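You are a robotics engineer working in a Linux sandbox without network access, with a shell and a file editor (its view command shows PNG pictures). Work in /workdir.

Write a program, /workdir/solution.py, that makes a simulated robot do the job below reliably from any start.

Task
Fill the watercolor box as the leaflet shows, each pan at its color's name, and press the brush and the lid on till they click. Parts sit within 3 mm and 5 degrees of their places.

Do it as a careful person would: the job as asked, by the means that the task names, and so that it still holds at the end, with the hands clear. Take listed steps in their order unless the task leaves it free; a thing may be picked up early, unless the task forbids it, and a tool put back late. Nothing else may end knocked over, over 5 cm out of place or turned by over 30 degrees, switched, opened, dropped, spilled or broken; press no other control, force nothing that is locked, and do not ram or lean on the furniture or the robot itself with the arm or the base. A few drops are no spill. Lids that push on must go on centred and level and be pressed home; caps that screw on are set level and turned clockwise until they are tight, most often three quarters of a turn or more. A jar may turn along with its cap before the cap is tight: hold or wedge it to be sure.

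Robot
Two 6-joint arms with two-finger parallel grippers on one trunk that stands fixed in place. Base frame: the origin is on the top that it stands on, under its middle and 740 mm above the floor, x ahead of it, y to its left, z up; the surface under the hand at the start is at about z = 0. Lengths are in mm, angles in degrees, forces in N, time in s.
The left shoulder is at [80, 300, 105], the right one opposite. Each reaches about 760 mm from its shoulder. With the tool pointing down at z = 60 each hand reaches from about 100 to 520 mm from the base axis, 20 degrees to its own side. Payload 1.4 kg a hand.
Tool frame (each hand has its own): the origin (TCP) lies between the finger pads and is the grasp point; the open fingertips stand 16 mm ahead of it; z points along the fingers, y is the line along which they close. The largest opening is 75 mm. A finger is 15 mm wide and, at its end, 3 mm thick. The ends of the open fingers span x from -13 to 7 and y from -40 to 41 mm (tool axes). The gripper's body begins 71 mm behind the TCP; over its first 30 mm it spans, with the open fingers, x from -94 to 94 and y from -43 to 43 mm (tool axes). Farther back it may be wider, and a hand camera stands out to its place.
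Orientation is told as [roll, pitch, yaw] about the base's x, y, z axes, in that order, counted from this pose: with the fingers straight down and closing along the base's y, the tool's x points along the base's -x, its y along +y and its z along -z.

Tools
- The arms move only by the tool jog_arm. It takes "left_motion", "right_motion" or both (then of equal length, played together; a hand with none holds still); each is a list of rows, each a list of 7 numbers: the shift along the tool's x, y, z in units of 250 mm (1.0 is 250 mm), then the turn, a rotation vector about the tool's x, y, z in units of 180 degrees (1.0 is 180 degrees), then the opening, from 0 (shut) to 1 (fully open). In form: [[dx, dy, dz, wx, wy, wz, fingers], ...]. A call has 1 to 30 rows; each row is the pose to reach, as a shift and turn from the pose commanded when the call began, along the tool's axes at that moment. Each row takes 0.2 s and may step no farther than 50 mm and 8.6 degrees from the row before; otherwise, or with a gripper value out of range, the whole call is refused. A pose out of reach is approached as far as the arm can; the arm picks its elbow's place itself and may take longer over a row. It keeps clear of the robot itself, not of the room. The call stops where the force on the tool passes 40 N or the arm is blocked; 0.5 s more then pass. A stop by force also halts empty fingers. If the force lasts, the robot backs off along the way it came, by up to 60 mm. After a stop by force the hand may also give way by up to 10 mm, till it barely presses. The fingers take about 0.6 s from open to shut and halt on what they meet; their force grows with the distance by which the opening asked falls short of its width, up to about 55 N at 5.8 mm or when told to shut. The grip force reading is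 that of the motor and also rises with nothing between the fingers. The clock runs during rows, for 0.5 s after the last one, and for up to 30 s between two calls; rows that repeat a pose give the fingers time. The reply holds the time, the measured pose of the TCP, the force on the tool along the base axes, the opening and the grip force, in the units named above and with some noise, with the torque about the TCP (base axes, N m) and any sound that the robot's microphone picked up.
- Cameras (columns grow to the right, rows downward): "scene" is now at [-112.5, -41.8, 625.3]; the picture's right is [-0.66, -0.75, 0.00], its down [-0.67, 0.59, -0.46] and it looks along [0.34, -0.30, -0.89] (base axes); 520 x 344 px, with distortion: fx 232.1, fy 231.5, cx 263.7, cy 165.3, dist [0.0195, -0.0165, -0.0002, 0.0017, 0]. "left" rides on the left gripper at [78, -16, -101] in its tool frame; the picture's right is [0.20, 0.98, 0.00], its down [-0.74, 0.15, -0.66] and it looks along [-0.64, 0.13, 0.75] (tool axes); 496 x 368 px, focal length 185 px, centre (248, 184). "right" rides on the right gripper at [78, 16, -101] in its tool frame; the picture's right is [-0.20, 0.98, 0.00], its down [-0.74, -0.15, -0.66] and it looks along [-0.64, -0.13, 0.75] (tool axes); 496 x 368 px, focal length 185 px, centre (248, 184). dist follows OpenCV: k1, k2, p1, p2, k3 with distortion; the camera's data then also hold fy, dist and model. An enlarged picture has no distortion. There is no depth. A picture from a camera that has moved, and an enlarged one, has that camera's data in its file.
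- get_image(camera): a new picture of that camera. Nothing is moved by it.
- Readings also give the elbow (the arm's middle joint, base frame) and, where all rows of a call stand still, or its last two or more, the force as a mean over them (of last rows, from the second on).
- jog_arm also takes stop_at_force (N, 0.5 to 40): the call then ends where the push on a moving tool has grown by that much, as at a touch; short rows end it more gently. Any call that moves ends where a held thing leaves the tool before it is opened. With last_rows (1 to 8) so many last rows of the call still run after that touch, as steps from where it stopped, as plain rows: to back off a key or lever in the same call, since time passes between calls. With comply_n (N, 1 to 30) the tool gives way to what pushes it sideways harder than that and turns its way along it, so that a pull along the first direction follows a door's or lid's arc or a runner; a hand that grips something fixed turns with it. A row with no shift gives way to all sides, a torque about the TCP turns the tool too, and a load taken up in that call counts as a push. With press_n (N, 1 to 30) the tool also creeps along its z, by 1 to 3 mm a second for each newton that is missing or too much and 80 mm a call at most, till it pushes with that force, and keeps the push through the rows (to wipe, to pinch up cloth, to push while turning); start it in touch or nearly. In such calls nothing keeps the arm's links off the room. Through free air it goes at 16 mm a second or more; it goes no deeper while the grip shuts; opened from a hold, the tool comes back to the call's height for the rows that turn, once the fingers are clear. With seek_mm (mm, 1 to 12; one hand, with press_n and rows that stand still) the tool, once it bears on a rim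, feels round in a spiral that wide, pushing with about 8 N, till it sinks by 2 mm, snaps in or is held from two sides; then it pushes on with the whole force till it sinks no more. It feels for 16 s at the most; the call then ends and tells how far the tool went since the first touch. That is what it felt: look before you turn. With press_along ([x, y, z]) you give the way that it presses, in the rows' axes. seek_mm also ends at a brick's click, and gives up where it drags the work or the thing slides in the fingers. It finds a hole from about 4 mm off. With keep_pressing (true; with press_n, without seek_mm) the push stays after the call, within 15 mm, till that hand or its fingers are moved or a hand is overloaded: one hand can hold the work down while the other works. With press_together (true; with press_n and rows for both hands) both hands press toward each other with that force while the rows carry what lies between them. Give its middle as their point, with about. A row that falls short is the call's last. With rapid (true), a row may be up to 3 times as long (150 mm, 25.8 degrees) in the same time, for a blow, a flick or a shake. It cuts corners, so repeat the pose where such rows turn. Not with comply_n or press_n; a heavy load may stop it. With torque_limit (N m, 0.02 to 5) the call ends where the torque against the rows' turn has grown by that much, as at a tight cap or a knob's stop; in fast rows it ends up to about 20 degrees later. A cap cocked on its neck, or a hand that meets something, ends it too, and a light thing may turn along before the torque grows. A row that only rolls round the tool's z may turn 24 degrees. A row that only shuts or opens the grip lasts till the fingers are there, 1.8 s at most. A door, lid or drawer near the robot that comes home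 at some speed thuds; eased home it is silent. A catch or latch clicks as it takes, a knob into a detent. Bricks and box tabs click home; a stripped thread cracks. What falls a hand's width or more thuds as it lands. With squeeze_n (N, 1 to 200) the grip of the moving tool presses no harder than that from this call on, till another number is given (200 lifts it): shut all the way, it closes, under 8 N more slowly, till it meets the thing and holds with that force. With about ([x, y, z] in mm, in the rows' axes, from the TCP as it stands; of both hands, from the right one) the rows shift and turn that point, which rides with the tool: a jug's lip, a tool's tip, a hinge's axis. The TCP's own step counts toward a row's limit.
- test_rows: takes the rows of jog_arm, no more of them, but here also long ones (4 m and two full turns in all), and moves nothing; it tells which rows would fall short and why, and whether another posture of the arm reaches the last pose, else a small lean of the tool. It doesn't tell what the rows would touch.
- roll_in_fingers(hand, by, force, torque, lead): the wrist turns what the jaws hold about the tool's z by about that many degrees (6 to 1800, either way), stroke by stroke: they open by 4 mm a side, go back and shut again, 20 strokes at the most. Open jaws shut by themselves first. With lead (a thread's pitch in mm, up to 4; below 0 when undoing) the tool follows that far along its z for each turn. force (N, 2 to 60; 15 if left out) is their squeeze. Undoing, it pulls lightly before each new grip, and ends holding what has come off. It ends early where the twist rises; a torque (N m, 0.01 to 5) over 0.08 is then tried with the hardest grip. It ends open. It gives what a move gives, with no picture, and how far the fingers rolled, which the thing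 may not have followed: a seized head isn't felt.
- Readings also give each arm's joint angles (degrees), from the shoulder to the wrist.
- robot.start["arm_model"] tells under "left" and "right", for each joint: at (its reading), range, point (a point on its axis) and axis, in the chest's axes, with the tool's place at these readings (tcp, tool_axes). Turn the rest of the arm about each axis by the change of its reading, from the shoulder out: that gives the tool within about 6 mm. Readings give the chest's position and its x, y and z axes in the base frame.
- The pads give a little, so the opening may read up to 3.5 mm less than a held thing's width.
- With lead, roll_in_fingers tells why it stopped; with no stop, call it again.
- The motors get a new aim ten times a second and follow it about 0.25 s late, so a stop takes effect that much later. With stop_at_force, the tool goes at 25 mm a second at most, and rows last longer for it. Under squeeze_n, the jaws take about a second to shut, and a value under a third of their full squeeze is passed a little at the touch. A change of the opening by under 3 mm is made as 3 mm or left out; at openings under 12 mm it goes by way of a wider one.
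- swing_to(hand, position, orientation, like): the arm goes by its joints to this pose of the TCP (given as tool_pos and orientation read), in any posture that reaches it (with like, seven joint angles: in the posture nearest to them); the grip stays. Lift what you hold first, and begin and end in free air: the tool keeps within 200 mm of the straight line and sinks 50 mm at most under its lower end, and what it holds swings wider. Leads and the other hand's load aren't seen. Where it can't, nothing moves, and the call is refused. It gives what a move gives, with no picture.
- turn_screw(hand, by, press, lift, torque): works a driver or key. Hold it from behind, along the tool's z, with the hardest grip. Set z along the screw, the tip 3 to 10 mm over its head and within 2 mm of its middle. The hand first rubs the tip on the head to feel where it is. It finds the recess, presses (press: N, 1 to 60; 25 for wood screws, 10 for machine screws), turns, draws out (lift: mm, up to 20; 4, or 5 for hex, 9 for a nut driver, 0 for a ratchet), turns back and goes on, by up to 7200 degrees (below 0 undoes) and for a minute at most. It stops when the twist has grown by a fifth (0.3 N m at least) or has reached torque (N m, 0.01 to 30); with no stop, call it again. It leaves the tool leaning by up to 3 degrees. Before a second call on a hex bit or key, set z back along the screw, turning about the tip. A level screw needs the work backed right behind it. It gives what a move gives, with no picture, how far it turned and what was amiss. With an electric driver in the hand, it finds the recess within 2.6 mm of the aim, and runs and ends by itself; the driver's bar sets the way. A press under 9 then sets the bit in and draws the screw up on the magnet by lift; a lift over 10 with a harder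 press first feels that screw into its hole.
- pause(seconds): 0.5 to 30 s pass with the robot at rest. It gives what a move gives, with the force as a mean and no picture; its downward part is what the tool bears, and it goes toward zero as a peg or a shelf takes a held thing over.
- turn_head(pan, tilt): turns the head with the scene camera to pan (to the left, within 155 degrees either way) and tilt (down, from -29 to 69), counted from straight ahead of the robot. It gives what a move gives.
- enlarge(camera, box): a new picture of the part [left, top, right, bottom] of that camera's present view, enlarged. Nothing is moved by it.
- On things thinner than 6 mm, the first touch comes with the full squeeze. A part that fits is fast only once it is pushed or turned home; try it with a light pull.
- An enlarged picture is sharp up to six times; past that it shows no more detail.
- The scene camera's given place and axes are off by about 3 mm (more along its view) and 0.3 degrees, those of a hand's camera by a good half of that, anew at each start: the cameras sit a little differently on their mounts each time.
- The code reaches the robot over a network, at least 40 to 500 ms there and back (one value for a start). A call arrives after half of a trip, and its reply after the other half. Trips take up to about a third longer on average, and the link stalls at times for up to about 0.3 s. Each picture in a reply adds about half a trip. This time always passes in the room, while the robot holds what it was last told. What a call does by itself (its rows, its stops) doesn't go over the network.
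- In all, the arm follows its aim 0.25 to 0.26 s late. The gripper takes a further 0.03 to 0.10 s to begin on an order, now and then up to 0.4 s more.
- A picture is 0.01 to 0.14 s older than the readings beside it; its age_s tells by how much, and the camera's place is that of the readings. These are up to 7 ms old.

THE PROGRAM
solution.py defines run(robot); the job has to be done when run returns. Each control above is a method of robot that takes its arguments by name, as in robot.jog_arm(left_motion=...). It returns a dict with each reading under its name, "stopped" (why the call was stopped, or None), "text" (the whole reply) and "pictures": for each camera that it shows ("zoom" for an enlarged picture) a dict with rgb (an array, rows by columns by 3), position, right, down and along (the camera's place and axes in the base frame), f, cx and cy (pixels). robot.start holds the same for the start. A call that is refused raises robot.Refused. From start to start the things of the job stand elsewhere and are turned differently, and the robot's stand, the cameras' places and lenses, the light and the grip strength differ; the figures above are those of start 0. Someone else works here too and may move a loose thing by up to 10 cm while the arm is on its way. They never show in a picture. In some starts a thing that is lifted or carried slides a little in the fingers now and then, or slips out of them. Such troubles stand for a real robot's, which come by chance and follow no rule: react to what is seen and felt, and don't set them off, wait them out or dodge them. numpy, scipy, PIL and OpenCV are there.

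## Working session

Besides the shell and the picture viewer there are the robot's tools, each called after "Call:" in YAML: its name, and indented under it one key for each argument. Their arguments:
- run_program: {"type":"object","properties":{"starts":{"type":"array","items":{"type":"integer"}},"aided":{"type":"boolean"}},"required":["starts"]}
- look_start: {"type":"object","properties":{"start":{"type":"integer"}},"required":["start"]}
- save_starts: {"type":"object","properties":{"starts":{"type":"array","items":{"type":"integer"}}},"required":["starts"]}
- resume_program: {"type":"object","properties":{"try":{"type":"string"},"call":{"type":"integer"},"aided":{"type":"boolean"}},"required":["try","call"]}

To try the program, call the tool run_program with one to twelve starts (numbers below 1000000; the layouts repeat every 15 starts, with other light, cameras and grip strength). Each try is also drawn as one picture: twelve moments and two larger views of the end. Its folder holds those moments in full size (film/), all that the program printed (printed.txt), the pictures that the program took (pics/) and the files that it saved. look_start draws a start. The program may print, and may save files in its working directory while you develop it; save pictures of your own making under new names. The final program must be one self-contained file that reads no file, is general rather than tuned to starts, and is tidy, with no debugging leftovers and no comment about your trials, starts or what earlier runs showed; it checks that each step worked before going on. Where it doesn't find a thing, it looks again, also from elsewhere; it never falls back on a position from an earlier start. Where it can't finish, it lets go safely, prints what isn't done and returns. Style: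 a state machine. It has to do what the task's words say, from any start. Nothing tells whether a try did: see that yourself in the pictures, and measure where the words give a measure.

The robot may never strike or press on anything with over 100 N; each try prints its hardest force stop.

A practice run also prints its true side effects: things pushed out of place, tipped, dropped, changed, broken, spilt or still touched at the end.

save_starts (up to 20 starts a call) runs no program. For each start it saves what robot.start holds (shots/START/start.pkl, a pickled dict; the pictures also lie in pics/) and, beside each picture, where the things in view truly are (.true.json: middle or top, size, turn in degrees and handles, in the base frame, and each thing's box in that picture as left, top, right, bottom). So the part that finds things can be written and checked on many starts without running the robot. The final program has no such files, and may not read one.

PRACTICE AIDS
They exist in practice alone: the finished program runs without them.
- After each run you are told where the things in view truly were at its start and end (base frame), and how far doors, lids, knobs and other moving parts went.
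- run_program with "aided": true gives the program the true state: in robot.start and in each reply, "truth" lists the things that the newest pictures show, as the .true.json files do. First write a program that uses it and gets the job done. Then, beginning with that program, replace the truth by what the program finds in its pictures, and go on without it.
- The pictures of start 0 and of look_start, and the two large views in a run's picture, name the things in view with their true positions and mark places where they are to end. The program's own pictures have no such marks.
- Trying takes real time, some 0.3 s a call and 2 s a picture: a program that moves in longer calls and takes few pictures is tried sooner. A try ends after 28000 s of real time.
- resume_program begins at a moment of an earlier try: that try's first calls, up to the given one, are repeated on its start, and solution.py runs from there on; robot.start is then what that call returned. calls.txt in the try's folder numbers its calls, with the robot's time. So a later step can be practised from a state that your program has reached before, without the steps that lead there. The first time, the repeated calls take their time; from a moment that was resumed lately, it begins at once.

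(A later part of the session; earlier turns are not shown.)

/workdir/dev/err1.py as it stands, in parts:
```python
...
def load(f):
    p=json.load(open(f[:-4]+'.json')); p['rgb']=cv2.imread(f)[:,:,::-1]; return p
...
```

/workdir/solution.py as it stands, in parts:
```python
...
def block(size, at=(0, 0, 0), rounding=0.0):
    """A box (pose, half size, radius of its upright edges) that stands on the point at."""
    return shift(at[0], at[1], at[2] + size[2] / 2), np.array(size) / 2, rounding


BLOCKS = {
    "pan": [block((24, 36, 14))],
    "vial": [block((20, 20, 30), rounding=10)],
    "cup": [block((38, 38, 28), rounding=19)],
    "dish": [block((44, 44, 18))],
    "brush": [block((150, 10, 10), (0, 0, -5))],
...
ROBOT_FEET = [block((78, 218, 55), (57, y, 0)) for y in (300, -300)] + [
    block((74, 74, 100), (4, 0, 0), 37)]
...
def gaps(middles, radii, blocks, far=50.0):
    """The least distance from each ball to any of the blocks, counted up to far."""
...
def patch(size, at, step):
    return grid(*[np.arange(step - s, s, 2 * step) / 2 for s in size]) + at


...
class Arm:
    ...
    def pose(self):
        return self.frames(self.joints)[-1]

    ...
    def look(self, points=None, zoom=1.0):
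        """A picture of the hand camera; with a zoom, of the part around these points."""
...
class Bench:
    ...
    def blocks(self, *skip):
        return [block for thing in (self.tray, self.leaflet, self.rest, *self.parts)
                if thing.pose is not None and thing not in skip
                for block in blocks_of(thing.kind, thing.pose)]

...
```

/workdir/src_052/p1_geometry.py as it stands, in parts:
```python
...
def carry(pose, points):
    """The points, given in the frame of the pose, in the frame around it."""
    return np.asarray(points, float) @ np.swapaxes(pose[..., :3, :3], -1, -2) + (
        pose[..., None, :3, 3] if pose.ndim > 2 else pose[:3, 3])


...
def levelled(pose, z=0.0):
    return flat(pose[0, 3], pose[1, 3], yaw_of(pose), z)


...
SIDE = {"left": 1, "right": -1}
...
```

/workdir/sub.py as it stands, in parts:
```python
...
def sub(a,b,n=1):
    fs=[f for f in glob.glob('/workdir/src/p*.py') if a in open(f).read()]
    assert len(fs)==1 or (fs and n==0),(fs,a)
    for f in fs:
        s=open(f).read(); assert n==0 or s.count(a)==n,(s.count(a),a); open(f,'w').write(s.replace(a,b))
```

```bash
cd /workdir/dev; grep -n "FAULT\|!!\|PLAN\|plan\|bare\|REROUTE\|PUT_BACK\|SET_DOWN\|INSPECT\|astray" ../runs/052_start20/log.txt | cut -c1-210 | tail -70
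```

```text
37:  62   112   plan left cost 4.0 seat vial w 20 lean 0 tip [0. 0. 8.] spot None 
44:  71   128   FAULT drop (344,85,51.6|45)
45:  74   134 !! vial: FAULT dropped
48:  77   136   astray 0.40/0.67/15 0.27 (250,30,13.3|24) tilt 1 true [432.0, 103.0, 10.0] yaw 86.0 tilt 90 z [-1.0, 21.0]
49:  77   136   see_astray False mid [251.4  30.   28.8] tilt 0 true [432.0, 103.0, 10.0] yaw 86.0 tilt 90 z [-1.0, 21.0]
54:  87   142 INSPECT (433,102,0.0|0) true [432.0, 103.0, 10.0] yaw 86.0 tilt 90 z [-1.0, 21.0]
58:  91   151   astray 0.98/1.00/15 0.97 (451,103,10.6|-113) tilt 90 true [432.0, 103.0, 10.0] yaw 86.0 tilt 90 z [-1.0, 21.0]
59:  91   151   see_astray True mid [436.  104.5  10. ] tilt 90 true [432.0, 103.0, 10.0] yaw 86.0 tilt 90 z [-1.0, 21.0]
62:  91   151   plan left cost 36.8 seat vial w 20 lean 60 tip [-3.9  0.   9.7] spot (375,280,10.0|180) 
72: 102   187   bare True
73: 103   189 SET_DOWN vial left
77: 107   194   plan left cost 27.9 seat vial w 20 lean 45 tip [-3.2  0.   8.8] spot (320,440,0.0|0) 
87: 118   220   bare True
88: 119   222 SET_DOWN vial left
92: 123   226   plan left cost 1.0 seat vial w 20 lean 0 tip [0. 0. 8.] spot None 
99: 131   239   FAULT drop (373,319,48.5|99)
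100: 134   244 !! vial: FAULT dropped
103: 136   246   astray 0.31/1.00/15 0.31 (341,203,21.8|-68) tilt 114 true [413.0, 297.0, 24.0] yaw 64.0 tilt 89 z [10.0, 38.0]
104: 136   246   see_astray False mid [371.1 199.3  15. ] tilt 0 true [413.0, 297.0, 24.0] yaw 64.0 tilt 89 z [10.0, 38.0]
109: 146   251 INSPECT (427,325,0.0|0) true [413.0, 297.0, 24.0] yaw 64.0 tilt 89 z [10.0, 38.0]
113: 150   259   astray 0.96/1.00/15 0.96 (403,308,22.9|59) tilt 89 true [413.0, 297.0, 24.0] yaw 64.0 tilt 89 z [10.0, 38.0]
114: 150   259   see_astray True mid [415.9 301.6  23.3] tilt 89 true [413.0, 297.0, 24.0] yaw 64.0 tilt 89 z [10.0, 38.0]
117: 150   259   plan left cost 37.7 seat vial w 20 lean 90 tip [ 4.5  0.  12. ] spot (320,425,10.0|90) 
122: 152   284   see_astray True mid [415.  298.8  23.4] tilt 89 true [413.0, 297.0, 24.0] yaw 64.0 tilt 89 z [10.0, 38.0]
129: 161   295   bare False
130: 161   295 !! vial: something lies where it was to be set down
132: 161   295 REROUTE vial left
133: 162   298 PUT_BACK vial left
137: 166   308   plan left cost 37.5 seat vial w 20 lean 90 tip [ 4.5  0.  12. ] spot (320,425,10.0|90) 
142: 168   321   see_astray True mid [413.2 299.2  22.8] tilt 90 true [411.0, 296.0, 24.0] yaw 63.0 tilt 90 z [10.0, 38.0]
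149: 176   332   bare False
150: 176   332 !! vial: something lies where it was to be set down
152: 176   332 REROUTE vial left
153: 177   334 PUT_BACK vial left
157: 181   344   plan left cost 37.7 seat vial w 20 lean 90 tip [ 4.5  0.  12. ] spot (320,425,10.0|90) 
162: 183   363   see_astray True mid [413.3 300.4  23.1] tilt 90 true [412.0, 296.0, 24.0] yaw 62.0 tilt 90 z [10.0, 38.0]
169: 191   373   bare False
170: 191   373 !! vial: something lies where it was to be set down
172: 191   373 REROUTE vial left
173: 192   376 PUT_BACK vial left
177: 196   386   plan left cost 37.5 seat vial w 20 lean 90 tip [ 4.5  0.  12. ] spot (320,425,10.0|90) 
182: 198   399   see_astray True mid [412.1 299.7  23.1] tilt 89 true [410.0, 296.0, 24.0] yaw 63.0 tilt 89 z [10.0, 38.0]
189: 206   410   bare False
190: 206   410 !! vial: something lies where it was to be set down
192: 206   410 REROUTE vial left
193: 207   413 PUT_BACK vial left
197: 211   422   plan left cost 37.7 seat vial w 20 lean 90 tip [ 4.5  0.  12. ] spot (320,425,10.0|90) 
202: 213   437   see_astray True mid [410.8 299.2  23.6] tilt 89 true [409.0, 296.0, 24.0] yaw 64.0 tilt 89 z [10.0, 38.0]
209: 221   448   bare False
210: 221   448 !! vial: something lies where it was to be set down
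212: 221   448 REROUTE vial left
213: 222   450 PUT_BACK vial left
217: 226   460   plan left cost 37.4 seat vial w 20 lean 90 tip [ 4.5  0.  12. ] spot (320,425,10.0|90) 
222: 228   478   see_astray True mid [411.3 300.7  23.1] tilt 89 true [409.0, 297.0, 24.0] yaw 63.0 tilt 89 z [10.0, 38.0]
229: 236   489   bare False
230: 236   489 !! vial: something lies where it was to be set down
232: 236   489 REROUTE vial left
233: 237   491 PUT_BACK vial left
238: 242   504 !! Not done: orange, pink, yellow, red, purple, teal, brown, blue, green, black, vial, dish, cup, brush, lid
```

```bash
cd /workdir; PYTHONPATH=. python3 - <<'E'
from sub import sub
sub('''        self.footholds = [pose[:2, 3] for pose in (np.eye(4), *map(arm_base, SIDE))]
''','''        self.footholds = [pose[:2, 3] for pose in (np.eye(4), *map(arm_base, SIDE))]
        self.occupied = []  # blocks at the places that a close look did not show bare
''')
sub('''        spots = spots[gaps(spots + (0, 0, 2), radius, [*self.blocks(), *ROBOT_FEET, *lane]) > 0]
''','''        blocks = [*self.blocks(), *ROBOT_FEET, *self.occupied, *lane]
        spots = spots[gaps(spots + (0, 0, 2), radius, blocks) > 0]
''')
sub('''        view, pose = arm.look(), arm.load_pose
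        size = 2 * BLOCKS[arm.load.kind][0][1][:2] + 30
        points = carry(levelled(spot), np.pad(patch(size, (0, 0), 2), ((0, 0), (0, 1))))
''','''        view, pose, (middle, half, _) = arm.look(), arm.load_pose, BLOCKS[arm.load.kind][0]
        spot = levelled(spot @ middle)
        points = carry(spot, np.pad(patch(2 * half[:2] + 30, (0, 0), 2), ((0, 0), (0, 1))))
''')
sub('''        return (cdist(points, points) < 7).sum(1).max(initial=0) < 33
''','''        if (cdist(points, points) < 7).sum(1).max(initial=0) < 33:
            return True
        self.occupied.append(block((4, 4, 10), spot[:3, 3]))
        return False
''')
E
grep -n "def levelled" -A5 src/p1_geometry.py; grep -n "def yaw_of" -A4 src/p1_geometry.py; cd dev; grep -n "occupied\|footholds" lib.py log.py; python3 mk.py; python3 lint.py | grep -v "unused local"; awk 'length>100' ../solution.py; wc -l ../solution.py; head -40 ../solution.py
```

```text
88:def levelled(pose, z=0.0):
89-    return flat(pose[0, 3], pose[1, 3], yaw_of(pose), z)
90-
91-
92-def apart(a, b):
93-    """The level distance between two poses."""
80:def yaw_of(pose):
81-    return float(np.degrees(np.arctan2(pose[1, 0], pose[0, 0])))
82-
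83-
84-def tilt_of(pose):
log.py:95:        bench={k:v for k,v in vars(b).items() if k in('leaflet_merit','tray_is_rough','footholds')},arm=job.arm and job.arm.hand,catches=b.robot.catches))
unused __getattr__
2576 ../solution.py
"""Fill the watercolor box as its leaflet shows, and close it.

The head camera finds the things. The hand cameras then measure each part and the tray from
close by; these looks also calibrate the arms, whose readings are some degrees off. A state
machine takes one part after the other through find, plan, pick, place and check.

Lengths are in mm and angles in degrees. A pose is a 4 x 4 matrix. The frame of a thing has its
origin under its middle, on the surface that it stands on, and z upward.
"""
import functools
import itertools
import re
from dataclasses import dataclass, field

import cv2
import numpy as np
from scipy.optimize import least_squares
from scipy.sparse.csgraph import dijkstra
from scipy.spatial import ConvexHull, KDTree
from scipy.spatial.distance import cdist
from scipy.spatial.transform import Rotation

# ---------------------------------------------------------------------------------------------
# Poses
# ---------------------------------------------------------------------------------------------

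X, Y, Z = 0, 1, 2
DOWN = np.diag([-1.0, 1.0, -1.0, 1.0])  # the tool with its fingers straight down


def shift(x=0.0, y=0.0, z=0.0):
    pose = np.eye(4)
    pose[:3, 3] = x, y, z
    return pose


def turn(axis, degrees):
    """The turn about a coordinate axis; an array of angles gives an array of poses."""
    angle = np.radians(degrees)
    pose = np.zeros(np.shape(angle) + (4, 4))
```

Call:
run_program:
  starts: [112,113,114,115,116,117,118,119,120,121,122,123]
  aided: false

```text
start 112: the program ran to its end; ended at 796 s after 575 calls; force stops 0; side effects: none; picture: runs/053_start112/film.png
truly, at the start (base frame, mm): watercolor tray middle [523.0, -121.0, 14.0], turned 143.0 degrees; yellow paint pan middle [376.0, 64.0, 7.0], turned 63.0 degrees; orange paint pan middle [234.0, -151.0, 7.0], turned -157.0 degrees; red paint pan middle [167.0, 48.0, 7.0], turned -19.0 degrees; pink paint pan middle [103.0, -20.0, 7.0], turned -11.0 degrees; purple paint pan middle [179.0, -262.0, 7.0], turned -75.0 degrees; blue paint pan middle [347.0, 121.0, 7.0], turned 167.0 degrees; teal paint pan middle [219.0, 57.0, 7.0], turned -28.0 degrees; green paint pan middle [313.0, 46.0, 7.0], turned -6.0 degrees; brown paint pan middle [341.0, -29.0, 7.0], turned 95.0 degrees; black paint pan middle [208.0, -20.0, 7.0], turned -34.0 degrees; amber vial middle [273.0, -14.0, 15.0], turned -178.0 degrees; steel water cup middle [464.0, 87.0, 14.0], turned 91.0 degrees; square mixing dish middle [267.0, 239.0, 9.0], turned -10.0 degrees; travel brush middle [576.0, 102.0, 17.0], turned -30.0 degrees; clear lid middle [776.0, 21.0, 30.0], turned 86.0 degrees
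truly, at the end (base frame, mm): watercolor tray middle [236.0, -23.0, 14.0], turned 147.0 degrees; yellow paint pan middle [305.0, -105.0, 15.0], turned -33.0 degrees; orange paint pan middle [280.0, -89.0, 15.0], turned 147.0 degrees; red paint pan middle [256.0, -73.0, 15.0], turned 147.0 degrees; pink paint pan middle [231.0, -58.0, 15.0], turned -33.0 degrees; purple paint pan middle [207.0, -42.0, 15.0], turned -33.0 degrees; blue paint pan middle [338.0, -53.0, 15.0], turned 147.0 degrees; teal paint pan middle [314.0, -37.0, 15.0], turned -33.0 degrees; green paint pan middle [289.0, -21.0, 15.0], turned -33.0 degrees; brown paint pan middle [265.0, -6.0, 15.0], turned 147.0 degrees; black paint pan middle [241.0, 10.0, 15.0], turned 147.0 degrees; amber vial middle [173.0, -24.0, 23.0], turned 121.0 degrees; steel water cup middle [135.0, 4.0, 22.0], turned 60.0 degrees; square mixing dish middle [171.0, 53.0, 17.0], turned -33.0 degrees; travel brush middle [266.0, -43.0, 23.0], turned 147.0 degrees; clear lid middle [236.0, -23.0, 38.0], turned 147.0 degrees
The box is filled and closed.

start 113: the program ran to its end; ended at 407 s after 403 calls; force stops 0; side effects: none; picture: runs/053_start113/film.png
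truly, at the start (base frame, mm): watercolor tray middle [284.0, -302.0, 14.0], turned -91.0 degrees; yellow paint pan middle [282.0, -38.0, 7.0], turned -173.0 degrees; orange paint pan middle [116.0, -61.0, 7.0], turned -113.0 degrees; red paint pan middle [384.0, 5.0, 7.0], turned 74.0 degrees; pink paint pan middle [342.0, 120.0, 7.0], turned 10.0 degrees; purple paint pan middle [227.0, 53.0, 7.0], turned -161.0 degrees; blue paint pan middle [444.0, -85.0, 7.0], turned -96.0 degrees; teal paint pan middle [374.0, -101.0, 7.0], turned -77.0 degrees; green paint pan middle [279.0, -131.0, 7.0], turned -105.0 degrees; brown paint pan middle [112.0, -154.0, 7.0], turned 110.0 degrees; black paint pan middle [400.0, -162.0, 7.0], turned -107.0 degrees; amber vial middle [326.0, -489.0, 15.0], turned 83.0 degrees; steel water cup middle [458.0, 15.0, 14.0], turned -119.0 degrees; square mixing dish middle [133.0, -243.0, 9.0], turned -96.0 degrees; travel brush middle [444.0, -300.0, 17.0], turned -91.0 degrees; clear lid middle [286.0, -628.0, 30.0], turned -6.0 degrees
truly, at the end (base frame, mm): watercolor tray middle [284.0, -302.0, 14.0], turned -91.0 degrees; yellow paint pan middle [316.0, -201.0, 15.0], turned 89.0 degrees; orange paint pan middle [316.0, -229.0, 15.0], turned -90.0 degrees; red paint pan middle [316.0, -259.0, 15.0], turned -90.0 degrees; pink paint pan middle [315.0, -288.0, 15.0], turned -90.0 degrees; purple paint pan middle [316.0, -317.0, 15.0], turned -91.0 degrees; blue paint pan middle [255.0, -200.0, 15.0], turned 89.0 degrees; teal paint pan middle [254.0, -229.0, 15.0], turned -91.0 degrees; green paint pan middle [254.0, -258.0, 15.0], turned 90.0 degrees; brown paint pan middle [253.0, -287.0, 15.0], turned 89.0 degrees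; black paint pan middle [253.0, -316.0, 15.0], turned -91.0 degrees; amber vial middle [319.0, -356.0, 23.0], turned -142.0 degrees; steel water cup middle [314.0, -402.0, 22.0], turned -149.0 degrees; square mixing dish middle [254.0, -398.0, 17.0], turned -1.0 degrees; travel brush middle [285.0, -266.0, 23.0], turned -91.0 degrees; clear lid middle [284.0, -302.0, 38.0], turned 89.0 degrees
The box is filled and closed.

start 114: the program ran to its end; ended at 513 s after 485 calls; force stops 0; side effects: none; picture: runs/053_start114/film.png
truly, at the start (base frame, mm): watercolor tray middle [210.0, -241.0, 14.0], turned -88.0 degrees; yellow paint pan middle [244.0, 15.0, 7.0], turned -124.0 degrees; orange paint pan middle [169.0, 24.0, 7.0], turned -56.0 degrees; red paint pan middle [435.0, 24.0, 7.0], turned -122.0 degrees; pink paint pan middle [249.0, 74.0, 7.0], turned -44.0 degrees; purple paint pan middle [145.0, 89.0, 7.0], turned -150.0 degrees; blue paint pan middle [283.0, -70.0, 7.0], turned -2.0 degrees; teal paint pan middle [351.0, -123.0, 7.0], turned 132.0 degrees; green paint pan middle [215.0, -53.0, 7.0], turned 173.0 degrees; brown paint pan middle [79.0, -165.0, 7.0], turned -25.0 degrees; black paint pan middle [332.0, -41.0, 7.0], turned -67.0 degrees; amber vial middle [353.0, -325.0, 15.0], turned 171.0 degrees; steel water cup middle [43.0, -94.0, 14.0], turned 170.0 degrees; square mixing dish middle [251.0, 169.0, 9.0], turned -1.0 degrees; travel brush middle [398.0, -221.0, 17.0], turned -87.0 degrees; clear lid middle [309.0, -590.0, 30.0], turned 179.0 degrees
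truly, at the end (base frame, mm): watercolor tray middle [210.0, -241.0, 14.0], turned -88.0 degrees; yellow paint pan middle [237.0, -139.0, 15.0], turned -88.0 degrees; orange paint pan middle [238.0, -168.0, 15.0], turned -88.0 degrees; red paint pan middle [239.0, -196.0, 15.0], turned -88.0 degrees; pink paint pan middle [240.0, -225.0, 15.0], turned -88.0 degrees; purple paint pan middle [241.0, -254.0, 15.0], turned -88.0 degrees; blue paint pan middle [175.0, -140.0, 15.0], turned 92.0 degrees; teal paint pan middle [176.0, -169.0, 15.0], turned 92.0 degrees; green paint pan middle [177.0, -199.0, 15.0], turned -88.0 degrees; brown paint pan middle [178.0, -227.0, 15.0], turned -89.0 degrees; black paint pan middle [179.0, -257.0, 15.0], turned 92.0 degrees; amber vial middle [247.0, -293.0, 23.0], turned -80.0 degrees; steel water cup middle [244.0, -339.0, 22.0], turned 140.0 degrees; square mixing dish middle [183.0, -339.0, 17.0], turned -88.0 degrees; travel brush middle [209.0, -205.0, 23.0], turned -88.0 degrees; clear lid middle [210.0, -241.0, 38.0], turned -88.0 degrees
brown: it does not go into its pocket
The box is filled and closed.

start 115: the program ran to its end; ended at 990 s after 645 calls; force stops 0; side effects: none; picture: runs/053_start115/film.png
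truly, at the start (base frame, mm): watercolor tray middle [457.0, -87.0, 14.0], turned -108.0 degrees; yellow paint pan middle [191.0, -163.0, 7.0], turned -118.0 degrees; orange paint pan middle [185.0, -268.0, 7.0], turned 166.0 degrees; red paint pan middle [67.0, 121.0, 7.0], turned 161.0 degrees; pink paint pan middle [79.0, -27.0, 7.0], turned -107.0 degrees; purple paint pan middle [53.0, -152.0, 7.0], turned -33.0 degrees; blue paint pan middle [301.0, 85.0, 7.0], turned -42.0 degrees; teal paint pan middle [243.0, 144.0, 7.0], turned 31.0 degrees; green paint pan middle [207.0, -6.0, 7.0], turned -3.0 degrees; brown paint pan middle [279.0, -102.0, 7.0], turned -76.0 degrees; black paint pan middle [122.0, 114.0, 7.0], turned -152.0 degrees; amber vial middle [358.0, 113.0, 15.0], turned -35.0 degrees; steel water cup middle [271.0, -18.0, 14.0], turned -121.0 degrees; square mixing dish middle [197.0, 232.0, 9.0], turned 154.0 degrees; clear lid middle [752.0, 42.0, 30.0], turned 7.0 degrees; leaflet middle [588.0, 252.0, 143.0], turned 10.0 degrees
truly, at the end (base frame, mm): watercolor tray middle [240.0, -13.0, 14.0], turned -111.0 degrees; yellow paint pan middle [305.0, 71.0, 15.0], turned -111.0 degrees; orange paint pan middle [295.0, 44.0, 15.0], turned 69.0 degrees; red paint pan middle [284.0, 17.0, 15.0], turned -111.0 degrees; pink paint pan middle [274.0, -10.0, 15.0], turned 69.0 degrees; purple paint pan middle [264.0, -37.0, 15.0], turned -111.0 degrees; blue paint pan middle [247.0, 93.0, 15.0], turned -111.0 degrees; teal paint pan middle [237.0, 66.0, 15.0], turned -111.0 degrees; green paint pan middle [227.0, 40.0, 15.0], turned 69.0 degrees; brown paint pan middle [216.0, 12.0, 15.0], turned -111.0 degrees; black paint pan middle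 [206.0, -15.0, 15.0], turned -111.0 degrees; amber vial middle [254.0, -74.0, 23.0], turned 95.0 degrees; steel water cup middle [234.0, -116.0, 22.0], turned 39.0 degrees; square mixing dish middle [178.0, -92.0, 17.0], turned 159.0 degrees; travel brush middle [252.0, 21.0, 23.0], turned -111.0 degrees; clear lid middle [240.0, -13.0, 38.0], turned 69.0 degrees
dish: the fingers did not get down beside it
The box is filled and closed.

start 116: the program ran to its end; ended at 413 s after 429 calls; force stops 0; side effects: none; picture: runs/053_start116/film.png
truly, at the start (base frame, mm): watercolor tray middle [256.0, -292.0, 14.0], turned -86.0 degrees; yellow paint pan middle [227.0, -57.0, 7.0], turned 153.0 degrees; orange paint pan middle [82.0, -42.0, 7.0], turned 38.0 degrees; red paint pan middle [400.0, 115.0, 7.0], turned -55.0 degrees; pink paint pan middle [256.0, 31.0, 7.0], turned 140.0 degrees; purple paint pan middle [129.0, 75.0, 7.0], turned 88.0 degrees; blue paint pan middle [439.0, -167.0, 7.0], turned -82.0 degrees; teal paint pan middle [377.0, -110.0, 7.0], turned -92.0 degrees; green paint pan middle [315.0, -97.0, 7.0], turned 73.0 degrees; brown paint pan middle [87.0, -144.0, 7.0], turned 121.0 degrees; black paint pan middle [491.0, -84.0, 7.0], turned -80.0 degrees; amber vial middle [173.0, -460.0, 15.0], turned 103.0 degrees; steel water cup middle [390.0, -296.0, 14.0], turned -65.0 degrees; square mixing dish middle [434.0, -13.0, 9.0], turned 170.0 degrees; travel brush middle [399.0, -409.0, 17.0], turned -62.0 degrees; clear lid middle [161.0, -663.0, 30.0], turned -24.0 degrees
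truly, at the end (base frame, mm): watercolor tray middle [257.0, -292.0, 14.0], turned -86.0 degrees; yellow paint pan middle [280.0, -188.0, 15.0], turned 94.0 degrees; orange paint pan middle [282.0, -217.0, 15.0], turned 94.0 degrees; red paint pan middle [284.0, -246.0, 15.0], turned -86.0 degrees; pink paint pan middle [286.0, -275.0, 15.0], turned 94.0 degrees; purple paint pan middle [288.0, -303.0, 15.0], turned 95.0 degrees; blue paint pan middle [218.0, -193.0, 15.0], turned -86.0 degrees; teal paint pan middle [220.0, -221.0, 15.0], turned -86.0 degrees; green paint pan middle [222.0, -251.0, 15.0], turned -86.0 degrees; brown paint pan middle [224.0, -279.0, 15.0], turned 94.0 degrees; black paint pan middle [226.0, -308.0, 15.0], turned -86.0 degrees; amber vial middle [295.0, -342.0, 23.0], turned -87.0 degrees; steel water cup middle [295.0, -388.0, 22.0], turned 45.0 degrees; square mixing dish middle [234.0, -389.0, 17.0], turned -175.0 degrees; travel brush middle [254.0, -256.0, 23.0], turned -86.0 degrees; clear lid middle [257.0, -292.0, 38.0], turned 94.0 degrees
red: it is not where it was
The box is filled and closed.

start 117: the program ran to its end; ended at 529 s after 494 calls; force stops 0; side effects: none; picture: runs/053_start117/film.png
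truly, at the start (base frame, mm): watercolor tray middle [274.0, -252.0, 14.0], turned -93.0 degrees; yellow paint pan middle [249.0, 75.0, 7.0], turned -119.0 degrees; orange paint pan middle [89.0, 44.0, 7.0], turned 13.0 degrees; red paint pan middle [344.0, 92.0, 7.0], turned -77.0 degrees; pink paint pan middle [210.0, 210.0, 7.0], turned 99.0 degrees; purple paint pan middle [196.0, 117.0, 7.0], turned -15.0 degrees; blue paint pan middle [443.0, -91.0, 7.0], turned -7.0 degrees; teal paint pan middle [282.0, -71.0, 7.0], turned -155.0 degrees; green paint pan middle [369.0, -58.0, 7.0], turned -48.0 degrees; brown paint pan middle [152.0, 8.0, 7.0], turned 172.0 degrees; black paint pan middle [301.0, 10.0, 7.0], turned 116.0 degrees; amber vial middle [456.0, -342.0, 15.0], turned -127.0 degrees; steel water cup middle [411.0, -183.0, 14.0], turned 24.0 degrees; square mixing dish middle [443.0, 195.0, 9.0], turned -9.0 degrees; travel brush middle [388.0, -330.0, 17.0], turned -90.0 degrees; clear lid middle [261.0, -568.0, 30.0], turned 177.0 degrees
truly, at the end (base frame, mm): watercolor tray middle [275.0, -252.0, 14.0], turned -93.0 degrees; yellow paint pan middle [311.0, -151.0, 15.0], turned -93.0 degrees; orange paint pan middle [309.0, -181.0, 15.0], turned -93.0 degrees; red paint pan middle [308.0, -209.0, 15.0], turned -93.0 degrees; pink paint pan middle [306.0, -238.0, 15.0], turned -93.0 degrees; purple paint pan middle [305.0, -267.0, 15.0], turned -93.0 degrees; blue paint pan middle [249.0, -148.0, 15.0], turned 87.0 degrees; teal paint pan middle [248.0, -177.0, 15.0], turned -93.0 degrees; green paint pan middle [246.0, -206.0, 15.0], turned 86.0 degrees; brown paint pan middle [245.0, -235.0, 15.0], turned 87.0 degrees; black paint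 pan middle [243.0, -264.0, 15.0], turned 87.0 degrees; amber vial middle [307.0, -307.0, 23.0], turned -24.0 degrees; steel water cup middle [300.0, -353.0, 22.0], turned 97.0 degrees; square mixing dish middle [240.0, -346.0, 17.0], turned 177.0 degrees; travel brush middle [276.0, -216.0, 23.0], turned -93.0 degrees; clear lid middle [275.0, -252.0, 38.0], turned -93.0 degrees
The box is filled and closed.

start 118: the program ran to its end; ended at 578 s after 512 calls; force stops 0; side effects: none; picture: runs/053_start118/film.png
truly, at the start (base frame, mm): watercolor tray middle [223.0, -343.0, 14.0], turned 99.0 degrees; yellow paint pan middle [285.0, -143.0, 7.0], turned -101.0 degrees; orange paint pan middle [123.0, 8.0, 7.0], turned 72.0 degrees; red paint pan middle [380.0, 98.0, 7.0], turned -22.0 degrees; pink paint pan middle [389.0, 33.0, 7.0], turned 15.0 degrees; purple paint pan middle [270.0, 25.0, 7.0], turned 6.0 degrees; blue paint pan middle [362.0, -78.0, 7.0], turned -109.0 degrees; teal paint pan middle [405.0, -212.0, 7.0], turned 32.0 degrees; green paint pan middle [293.0, -72.0, 7.0], turned 80.0 degrees; brown paint pan middle [218.0, -71.0, 7.0], turned -53.0 degrees; black paint pan middle [435.0, -128.0, 7.0], turned 59.0 degrees; amber vial middle [571.0, -21.0, 15.0], turned 174.0 degrees; steel water cup middle [141.0, -82.0, 14.0], turned -33.0 degrees; square mixing dish middle [514.0, -54.0, 9.0], turned 27.0 degrees; travel brush middle [384.0, -419.0, 17.0], turned -118.0 degrees; clear lid middle [331.0, -677.0, 30.0], turned 178.0 degrees
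truly, at the end (base frame, mm): watercolor tray middle [223.0, -343.0, 14.0], turned 99.0 degrees; yellow paint pan middle [207.0, -448.0, 15.0], turned 99.0 degrees; orange paint pan middle [203.0, -419.0, 15.0], turned 99.0 degrees; red paint pan middle [199.0, -390.0, 15.0], turned 99.0 degrees; pink paint pan middle [194.0, -362.0, 15.0], turned 99.0 degrees; purple paint pan middle [190.0, -334.0, 15.0], turned -81.0 degrees; blue paint pan middle [269.0, -438.0, 15.0], turned 99.0 degrees; teal paint pan middle [265.0, -410.0, 15.0], turned 99.0 degrees; green paint pan middle [260.0, -381.0, 15.0], turned -82.0 degrees; brown paint pan middle [255.0, -353.0, 15.0], turned -81.0 degrees; black paint pan middle [252.0, -324.0, 15.0], turned -81.0 degrees; amber vial middle [180.0, -295.0, 23.0], turned 78.0 degrees; steel water cup middle [178.0, -249.0, 22.0], turned -54.0 degrees; square mixing dish middle [238.0, -243.0, 17.0], turned 9.0 degrees; travel brush middle [228.0, -378.0, 23.0], turned 99.0 degrees; clear lid middle [223.0, -343.0, 38.0], turned 99.0 degrees
green: it is not where it was
dish: it does not go into its pocket
The box is filled and closed.

start 119: the program ran to its end; ended at 606 s after 420 calls; force stops 0; side effects: none; picture: runs/053_start119/film.png
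truly, at the start (base frame, mm): watercolor tray middle [276.0, -325.0, 14.0], turned -97.0 degrees; yellow paint pan middle [244.0, -25.0, 7.0], turned 89.0 degrees; orange paint pan middle [147.0, -43.0, 7.0], turned 152.0 degrees; red paint pan middle [409.0, 19.0, 7.0], turned 0.0 degrees; pink paint pan middle [357.0, 34.0, 7.0], turned -94.0 degrees; purple paint pan middle [226.0, 53.0, 7.0], turned 133.0 degrees; blue paint pan middle [405.0, -215.0, 7.0], turned 176.0 degrees; teal paint pan middle [306.0, -49.0, 7.0], turned -87.0 degrees; green paint pan middle [297.0, -141.0, 7.0], turned -97.0 degrees; brown paint pan middle [214.0, -144.0, 7.0], turned -172.0 degrees; black paint pan middle [437.0, -122.0, 7.0], turned -104.0 degrees; amber vial middle [440.0, -441.0, 15.0], turned 124.0 degrees; steel water cup middle [128.0, -163.0, 14.0], turned -53.0 degrees; square mixing dish middle [441.0, -52.0, 9.0], turned 68.0 degrees; travel brush middle [406.0, -336.0, 17.0], turned -81.0 degrees; clear lid middle [301.0, -596.0, 30.0], turned -169.0 degrees
truly, at the end (base frame, mm): watercolor tray middle [276.0, -325.0, 14.0], turned -97.0 degrees; yellow paint pan middle [320.0, -228.0, 15.0], turned -97.0 degrees; orange paint pan middle [316.0, -257.0, 15.0], turned 83.0 degrees; red paint pan middle [312.0, -285.0, 15.0], turned -97.0 degrees; pink paint pan middle [309.0, -314.0, 15.0], turned -97.0 degrees; purple paint pan middle [305.0, -344.0, 15.0], turned 83.0 degrees; blue paint pan middle [258.0, -220.0, 15.0], turned 83.0 degrees; teal paint pan middle [254.0, -249.0, 15.0], turned -97.0 degrees; green paint pan middle [251.0, -277.0, 15.0], turned -97.0 degrees; brown paint pan middle [247.0, -307.0, 15.0], turned 83.0 degrees; black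 paint pan middle [243.0, -335.0, 15.0], turned -97.0 degrees; amber vial middle [304.0, -382.0, 23.0], turned 42.0 degrees; steel water cup middle [293.0, -428.0, 22.0], turned -15.0 degrees; square mixing dish middle [234.0, -417.0, 17.0], turned -7.0 degrees; travel brush middle [280.0, -290.0, 23.0], turned -97.0 degrees; clear lid middle [276.0, -325.0, 38.0], turned 82.0 degrees
green: it is not where it was
The box is filled and closed.

start 120: the program ran to its end; ended at 706 s after 438 calls; force stops 0; side effects: none; picture: runs/053_start120/film.png
truly, at the start (base frame, mm): watercolor tray middle [293.0, -309.0, 14.0], turned -90.0 degrees; yellow paint pan middle [185.0, 10.0, 7.0], turned -116.0 degrees; orange paint pan middle [109.0, -27.0, 7.0], turned -58.0 degrees; red paint pan middle [260.0, -6.0, 7.0], turned 47.0 degrees; pink paint pan middle [267.0, 71.0, 7.0], turned 133.0 degrees; purple paint pan middle [109.0, 43.0, 7.0], turned 160.0 degrees; blue paint pan middle [439.0, -116.0, 7.0], turned -81.0 degrees; teal paint pan middle [318.0, -84.0, 7.0], turned -160.0 degrees; green paint pan middle [189.0, -204.0, 7.0], turned 171.0 degrees; brown paint pan middle [224.0, -95.0, 7.0], turned 74.0 degrees; black paint pan middle [372.0, -134.0, 7.0], turned -128.0 degrees; amber vial middle [147.0, -271.0, 15.0], turned 74.0 degrees; steel water cup middle [432.0, -270.0, 14.0], turned -76.0 degrees; square mixing dish middle [419.0, 50.0, 9.0], turned -57.0 degrees; travel brush middle [430.0, -419.0, 17.0], turned -75.0 degrees; clear lid middle [208.0, -689.0, 30.0], turned 37.0 degrees
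truly, at the end (base frame, mm): watercolor tray middle [293.0, -308.0, 14.0], turned -90.0 degrees; yellow paint pan middle [324.0, -206.0, 15.0], turned 90.0 degrees; orange paint pan middle [324.0, -236.0, 15.0], turned -90.0 degrees; red paint pan middle [324.0, -264.0, 15.0], turned 90.0 degrees; pink paint pan middle [323.0, -294.0, 15.0], turned 90.0 degrees; purple paint pan middle [324.0, -322.0, 15.0], turned -90.0 degrees; blue paint pan middle [262.0, -207.0, 15.0], turned 90.0 degrees; teal paint pan middle [261.0, -235.0, 15.0], turned 90.0 degrees; green paint pan middle [262.0, -265.0, 15.0], turned -90.0 degrees; brown paint pan middle [261.0, -293.0, 15.0], turned -90.0 degrees; black paint pan middle [262.0, -322.0, 15.0], turned -90.0 degrees; amber vial middle [328.0, -362.0, 23.0], turned 149.0 degrees; steel water cup middle [324.0, -407.0, 22.0], turned -106.0 degrees; square mixing dish middle [263.0, -404.0, 17.0], turned -90.0 degrees; travel brush middle [293.0, -272.0, 23.0], turned -90.0 degrees; clear lid middle [293.0, -308.0, 38.0], turned 90.0 degrees
The box is filled and closed.

start 121: the program ran to its end; ended at 675 s after 567 calls; force stops 0; side effects: none; picture: runs/053_start121/film.png
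truly, at the start (base frame, mm): watercolor tray middle [533.0, 147.0, 14.0], turned -15.0 degrees; yellow paint pan middle [248.0, 9.0, 7.0], turned 32.0 degrees; orange paint pan middle [467.0, -32.0, 7.0], turned 101.0 degrees; red paint pan middle [98.0, 9.0, 7.0], turned 53.0 degrees; pink paint pan middle [295.0, -72.0, 7.0], turned -159.0 degrees; purple paint pan middle [327.0, -157.0, 7.0], turned 27.0 degrees; blue paint pan middle [213.0, 189.0, 7.0], turned 10.0 degrees; teal paint pan middle [263.0, 118.0, 7.0], turned 28.0 degrees; green paint pan middle [298.0, 66.0, 7.0], turned -28.0 degrees; brown paint pan middle [368.0, 61.0, 7.0], turned 154.0 degrees; black paint pan middle [135.0, 199.0, 7.0], turned -26.0 degrees; amber vial middle [526.0, 386.0, 15.0], turned 61.0 degrees; steel water cup middle [292.0, 225.0, 14.0], turned -165.0 degrees; square mixing dish middle [109.0, 130.0, 9.0], turned -3.0 degrees; travel brush middle [385.0, 310.0, 17.0], turned 68.0 degrees; clear lid middle [697.0, 395.0, 30.0], turned 143.0 degrees
truly, at the end (base frame, mm): watercolor tray middle [234.0, -41.0, 14.0], turned -9.0 degrees; yellow paint pan middle [138.0, 5.0, 15.0], turned -9.0 degrees; orange paint pan middle [166.0, 1.0, 15.0], turned 171.0 degrees; red paint pan middle [195.0, -4.0, 15.0], turned 171.0 degrees; pink paint pan middle [224.0, -8.0, 15.0], turned 171.0 degrees; purple paint pan middle [253.0, -13.0, 15.0], turned 171.0 degrees; blue paint pan middle [129.0, -57.0, 15.0], turned -9.0 degrees; teal paint pan middle [157.0, -61.0, 15.0], turned 171.0 degrees; green paint pan middle [186.0, -65.0, 15.0], turned -9.0 degrees; brown paint pan middle [215.0, -69.0, 15.0], turned 171.0 degrees; black paint pan middle [243.0, -74.0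, 15.0], turned 171.0 degrees; amber vial middle [292.0, -16.0, 23.0], turned 38.0 degrees; steel water cup middle [336.0, -26.0, 22.0], turned -54.0 degrees; square mixing dish middle [324.0, -86.0, 17.0], turned -99.0 degrees; travel brush middle [198.0, -36.0, 23.0], turned -9.0 degrees; clear lid middle [234.0, -41.0, 38.0], turned 171.0 degrees
orange: the tray does not show
The box is filled and closed.

start 122: the program ran to its end; ended at 732 s after 529 calls; force stops 0; side effects: none; picture: runs/053_start122/film.png
truly, at the start (base frame, mm): watercolor tray middle [485.0, -132.0, 14.0], turned -109.0 degrees; yellow paint pan middle [235.0, -24.0, 7.0], turned -7.0 degrees; orange paint pan middle [328.0, -46.0, 7.0], turned 171.0 degrees; red paint pan middle [123.0, -8.0, 7.0], turned -13.0 degrees; pink paint pan middle [208.0, 88.0, 7.0], turned 2.0 degrees; purple paint pan middle [89.0, -90.0, 7.0], turned -86.0 degrees; blue paint pan middle [436.0, 77.0, 7.0], turned -9.0 degrees; teal paint pan middle [338.0, 113.0, 7.0], turned -14.0 degrees; green paint pan middle [338.0, 41.0, 7.0], turned -179.0 degrees; brown paint pan middle [282.0, -152.0, 7.0], turned -16.0 degrees; black paint pan middle [183.0, -22.0, 7.0], turned -10.0 degrees; amber vial middle [199.0, 209.0, 15.0], turned -163.0 degrees; steel water cup middle [435.0, 134.0, 14.0], turned 83.0 degrees; square mixing dish middle [250.0, 278.0, 9.0], turned 98.0 degrees; travel brush middle [566.0, 114.0, 17.0], turned 23.0 degrees; clear lid middle [796.0, -121.0, 30.0], turned 50.0 degrees
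truly, at the end (base frame, mm): watercolor tray middle [248.0, -15.0, 14.0], turned -111.0 degrees; yellow paint pan middle [313.0, 69.0, 15.0], turned 69.0 degrees; orange paint pan middle [303.0, 42.0, 15.0], turned 69.0 degrees; red paint pan middle [293.0, 15.0, 15.0], turned 69.0 degrees; pink paint pan middle [282.0, -13.0, 15.0], turned -111.0 degrees; purple paint pan middle [272.0, -39.0, 15.0], turned -111.0 degrees; blue paint pan middle [256.0, 91.0, 15.0], turned 69.0 degrees; teal paint pan middle [245.0, 64.0, 15.0], turned -111.0 degrees; green paint pan middle [235.0, 37.0, 15.0], turned -111.0 degrees; brown paint pan middle [224.0, 10.0, 15.0], turned -111.0 degrees; black paint pan middle [214.0, -17.0, 15.0], turned -111.0 degrees; amber vial middle [262.0, -77.0, 23.0], turned 132.0 degrees; steel water cup middle [242.0, -118.0, 22.0], turned 37.0 degrees; square mixing dish middle [186.0, -94.0, 17.0], turned -21.0 degrees; travel brush middle [261.0, 19.0, 23.0], turned -111.0 degrees; clear lid middle [248.0, -15.0, 38.0], turned 69.0 degrees
tray: it is not where it was
The box is filled and closed.

start 123: the program ran to its end; ended at 440 s after 465 calls; force stops 0; side effects: none; picture: runs/053_start123/film.png
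truly, at the start (base frame, mm): watercolor tray middle [239.0, -251.0, 14.0], turned -84.0 degrees; yellow paint pan middle [277.0, 25.0, 7.0], turned -158.0 degrees; orange paint pan middle [199.0, -62.0, 7.0], turned 176.0 degrees; red paint pan middle [385.0, 115.0, 7.0], turned 82.0 degrees; pink paint pan middle [109.0, 100.0, 7.0], turned -164.0 degrees; purple paint pan middle [171.0, 134.0, 7.0], turned -14.0 degrees; blue paint pan middle [435.0, -63.0, 7.0], turned -100.0 degrees; teal paint pan middle [336.0, -9.0, 7.0], turned -88.0 degrees; green paint pan middle [267.0, -58.0, 7.0], turned -100.0 degrees; brown paint pan middle [38.0, -114.0, 7.0], turned 83.0 degrees; black paint pan middle [420.0, 2.0, 7.0], turned 151.0 degrees; amber vial middle [92.0, -52.0, 15.0], turned -75.0 degrees; steel water cup middle [414.0, -133.0, 14.0], turned 164.0 degrees; square mixing dish middle [483.0, 35.0, 9.0], turned 108.0 degrees; travel brush middle [404.0, -401.0, 17.0], turned -84.0 degrees; clear lid middle [253.0, -592.0, 30.0], turned 90.0 degrees
truly, at the end (base frame, mm): watercolor tray middle [239.0, -251.0, 14.0], turned -84.0 degrees; yellow paint pan middle [258.0, -146.0, 15.0], turned 97.0 degrees; orange paint pan middle [262.0, -175.0, 15.0], turned 97.0 degrees; red paint pan middle [265.0, -203.0, 15.0], turned 97.0 degrees; pink paint pan middle [268.0, -232.0, 15.0], turned 96.0 degrees; purple paint pan middle [272.0, -261.0, 15.0], turned 97.0 degrees; blue paint pan middle [197.0, -153.0, 15.0], turned -83.0 degrees; teal paint pan middle [200.0, -182.0, 15.0], turned -84.0 degrees; green paint pan middle [203.0, -211.0, 15.0], turned -84.0 degrees; brown paint pan middle [206.0, -240.0, 15.0], turned 96.0 degrees; black paint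 pan middle [209.0, -269.0, 15.0], turned 97.0 degrees; amber vial middle [279.0, -299.0, 23.0], turned 7.0 degrees; steel water cup middle [280.0, -346.0, 22.0], turned 141.0 degrees; square mixing dish middle [220.0, -350.0, 17.0], turned 7.0 degrees; travel brush middle [235.0, -215.0, 23.0], turned -83.0 degrees; clear lid middle [239.0, -251.0, 38.0], turned -84.0 degrees
The box is filled and closed.
```

```bash
cd /workdir; rm -rf src_053; cp -r src src_053; cp solution.py solution_053_clean.txt; ls runs/053_start112 runs/053_start112/film; ls dev/*.py | tr '\n' ' '; tail -5 runs/053_start112/calls.txt | cut -c1-200; grep -rl "truly" runs/053_start112 | head
```

```text
runs/053_start112:
calls.txt
film
film.png
pics
printed.txt
solution.py

runs/053_start112/film:
00_0s.png
01_55s.png
02_82s.png
03_118s.png
04_147s.png
05_182s.png
06_233s.png
07_292s.png
08_361s.png
09_503s.png
10_637s.png
11_796s.png
dev/ba0.py dev/ba1.py dev/ba2.py dev/collect.py dev/dropvial.py dev/e1.py dev/err1.py dev/err2.py dev/err3.py dev/exp1.py dev/faults.py dev/feas.py dev/force_clear.py dev/kin.py dev/lib.py dev/lint.py dev/log.py dev/m2.py dev/m3.py dev/map.py dev/mk.py dev/st1.py dev/t.py dev/t10.py dev/t11.py dev/t12.py dev/t13.py dev/t14.py dev/t15.py dev/t16.py dev/t17.py dev/t18.py dev/t19.py dev/t2.py dev/t20.py dev/t21.py dev/t3.py dev/t4.py dev/t5.py dev/t6.py dev/t7.py dev/t8.py dev/t9.py dev/until.py dev/util.py dev/v.py dev/v1.py dev/v10.py dev/v2.py dev/v3.py dev/v4.py dev/v5.py dev/v6.py dev/v7.py dev/v8.py dev/v9.py dev/x0.py dev/x1.py dev/x10.py dev/x11.py dev/x12.py dev/x13.py dev/x14.py dev/x2.py dev/x3.py dev/x4.py dev/x5.py dev/x6.py dev/x7.py dev/x9.py 571 786.1 s jog_arm
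572 789.5 s jog_arm
573 790.6 s jog_arm
574 792.4 s jog_arm
575 795.5 s jog_arm
```

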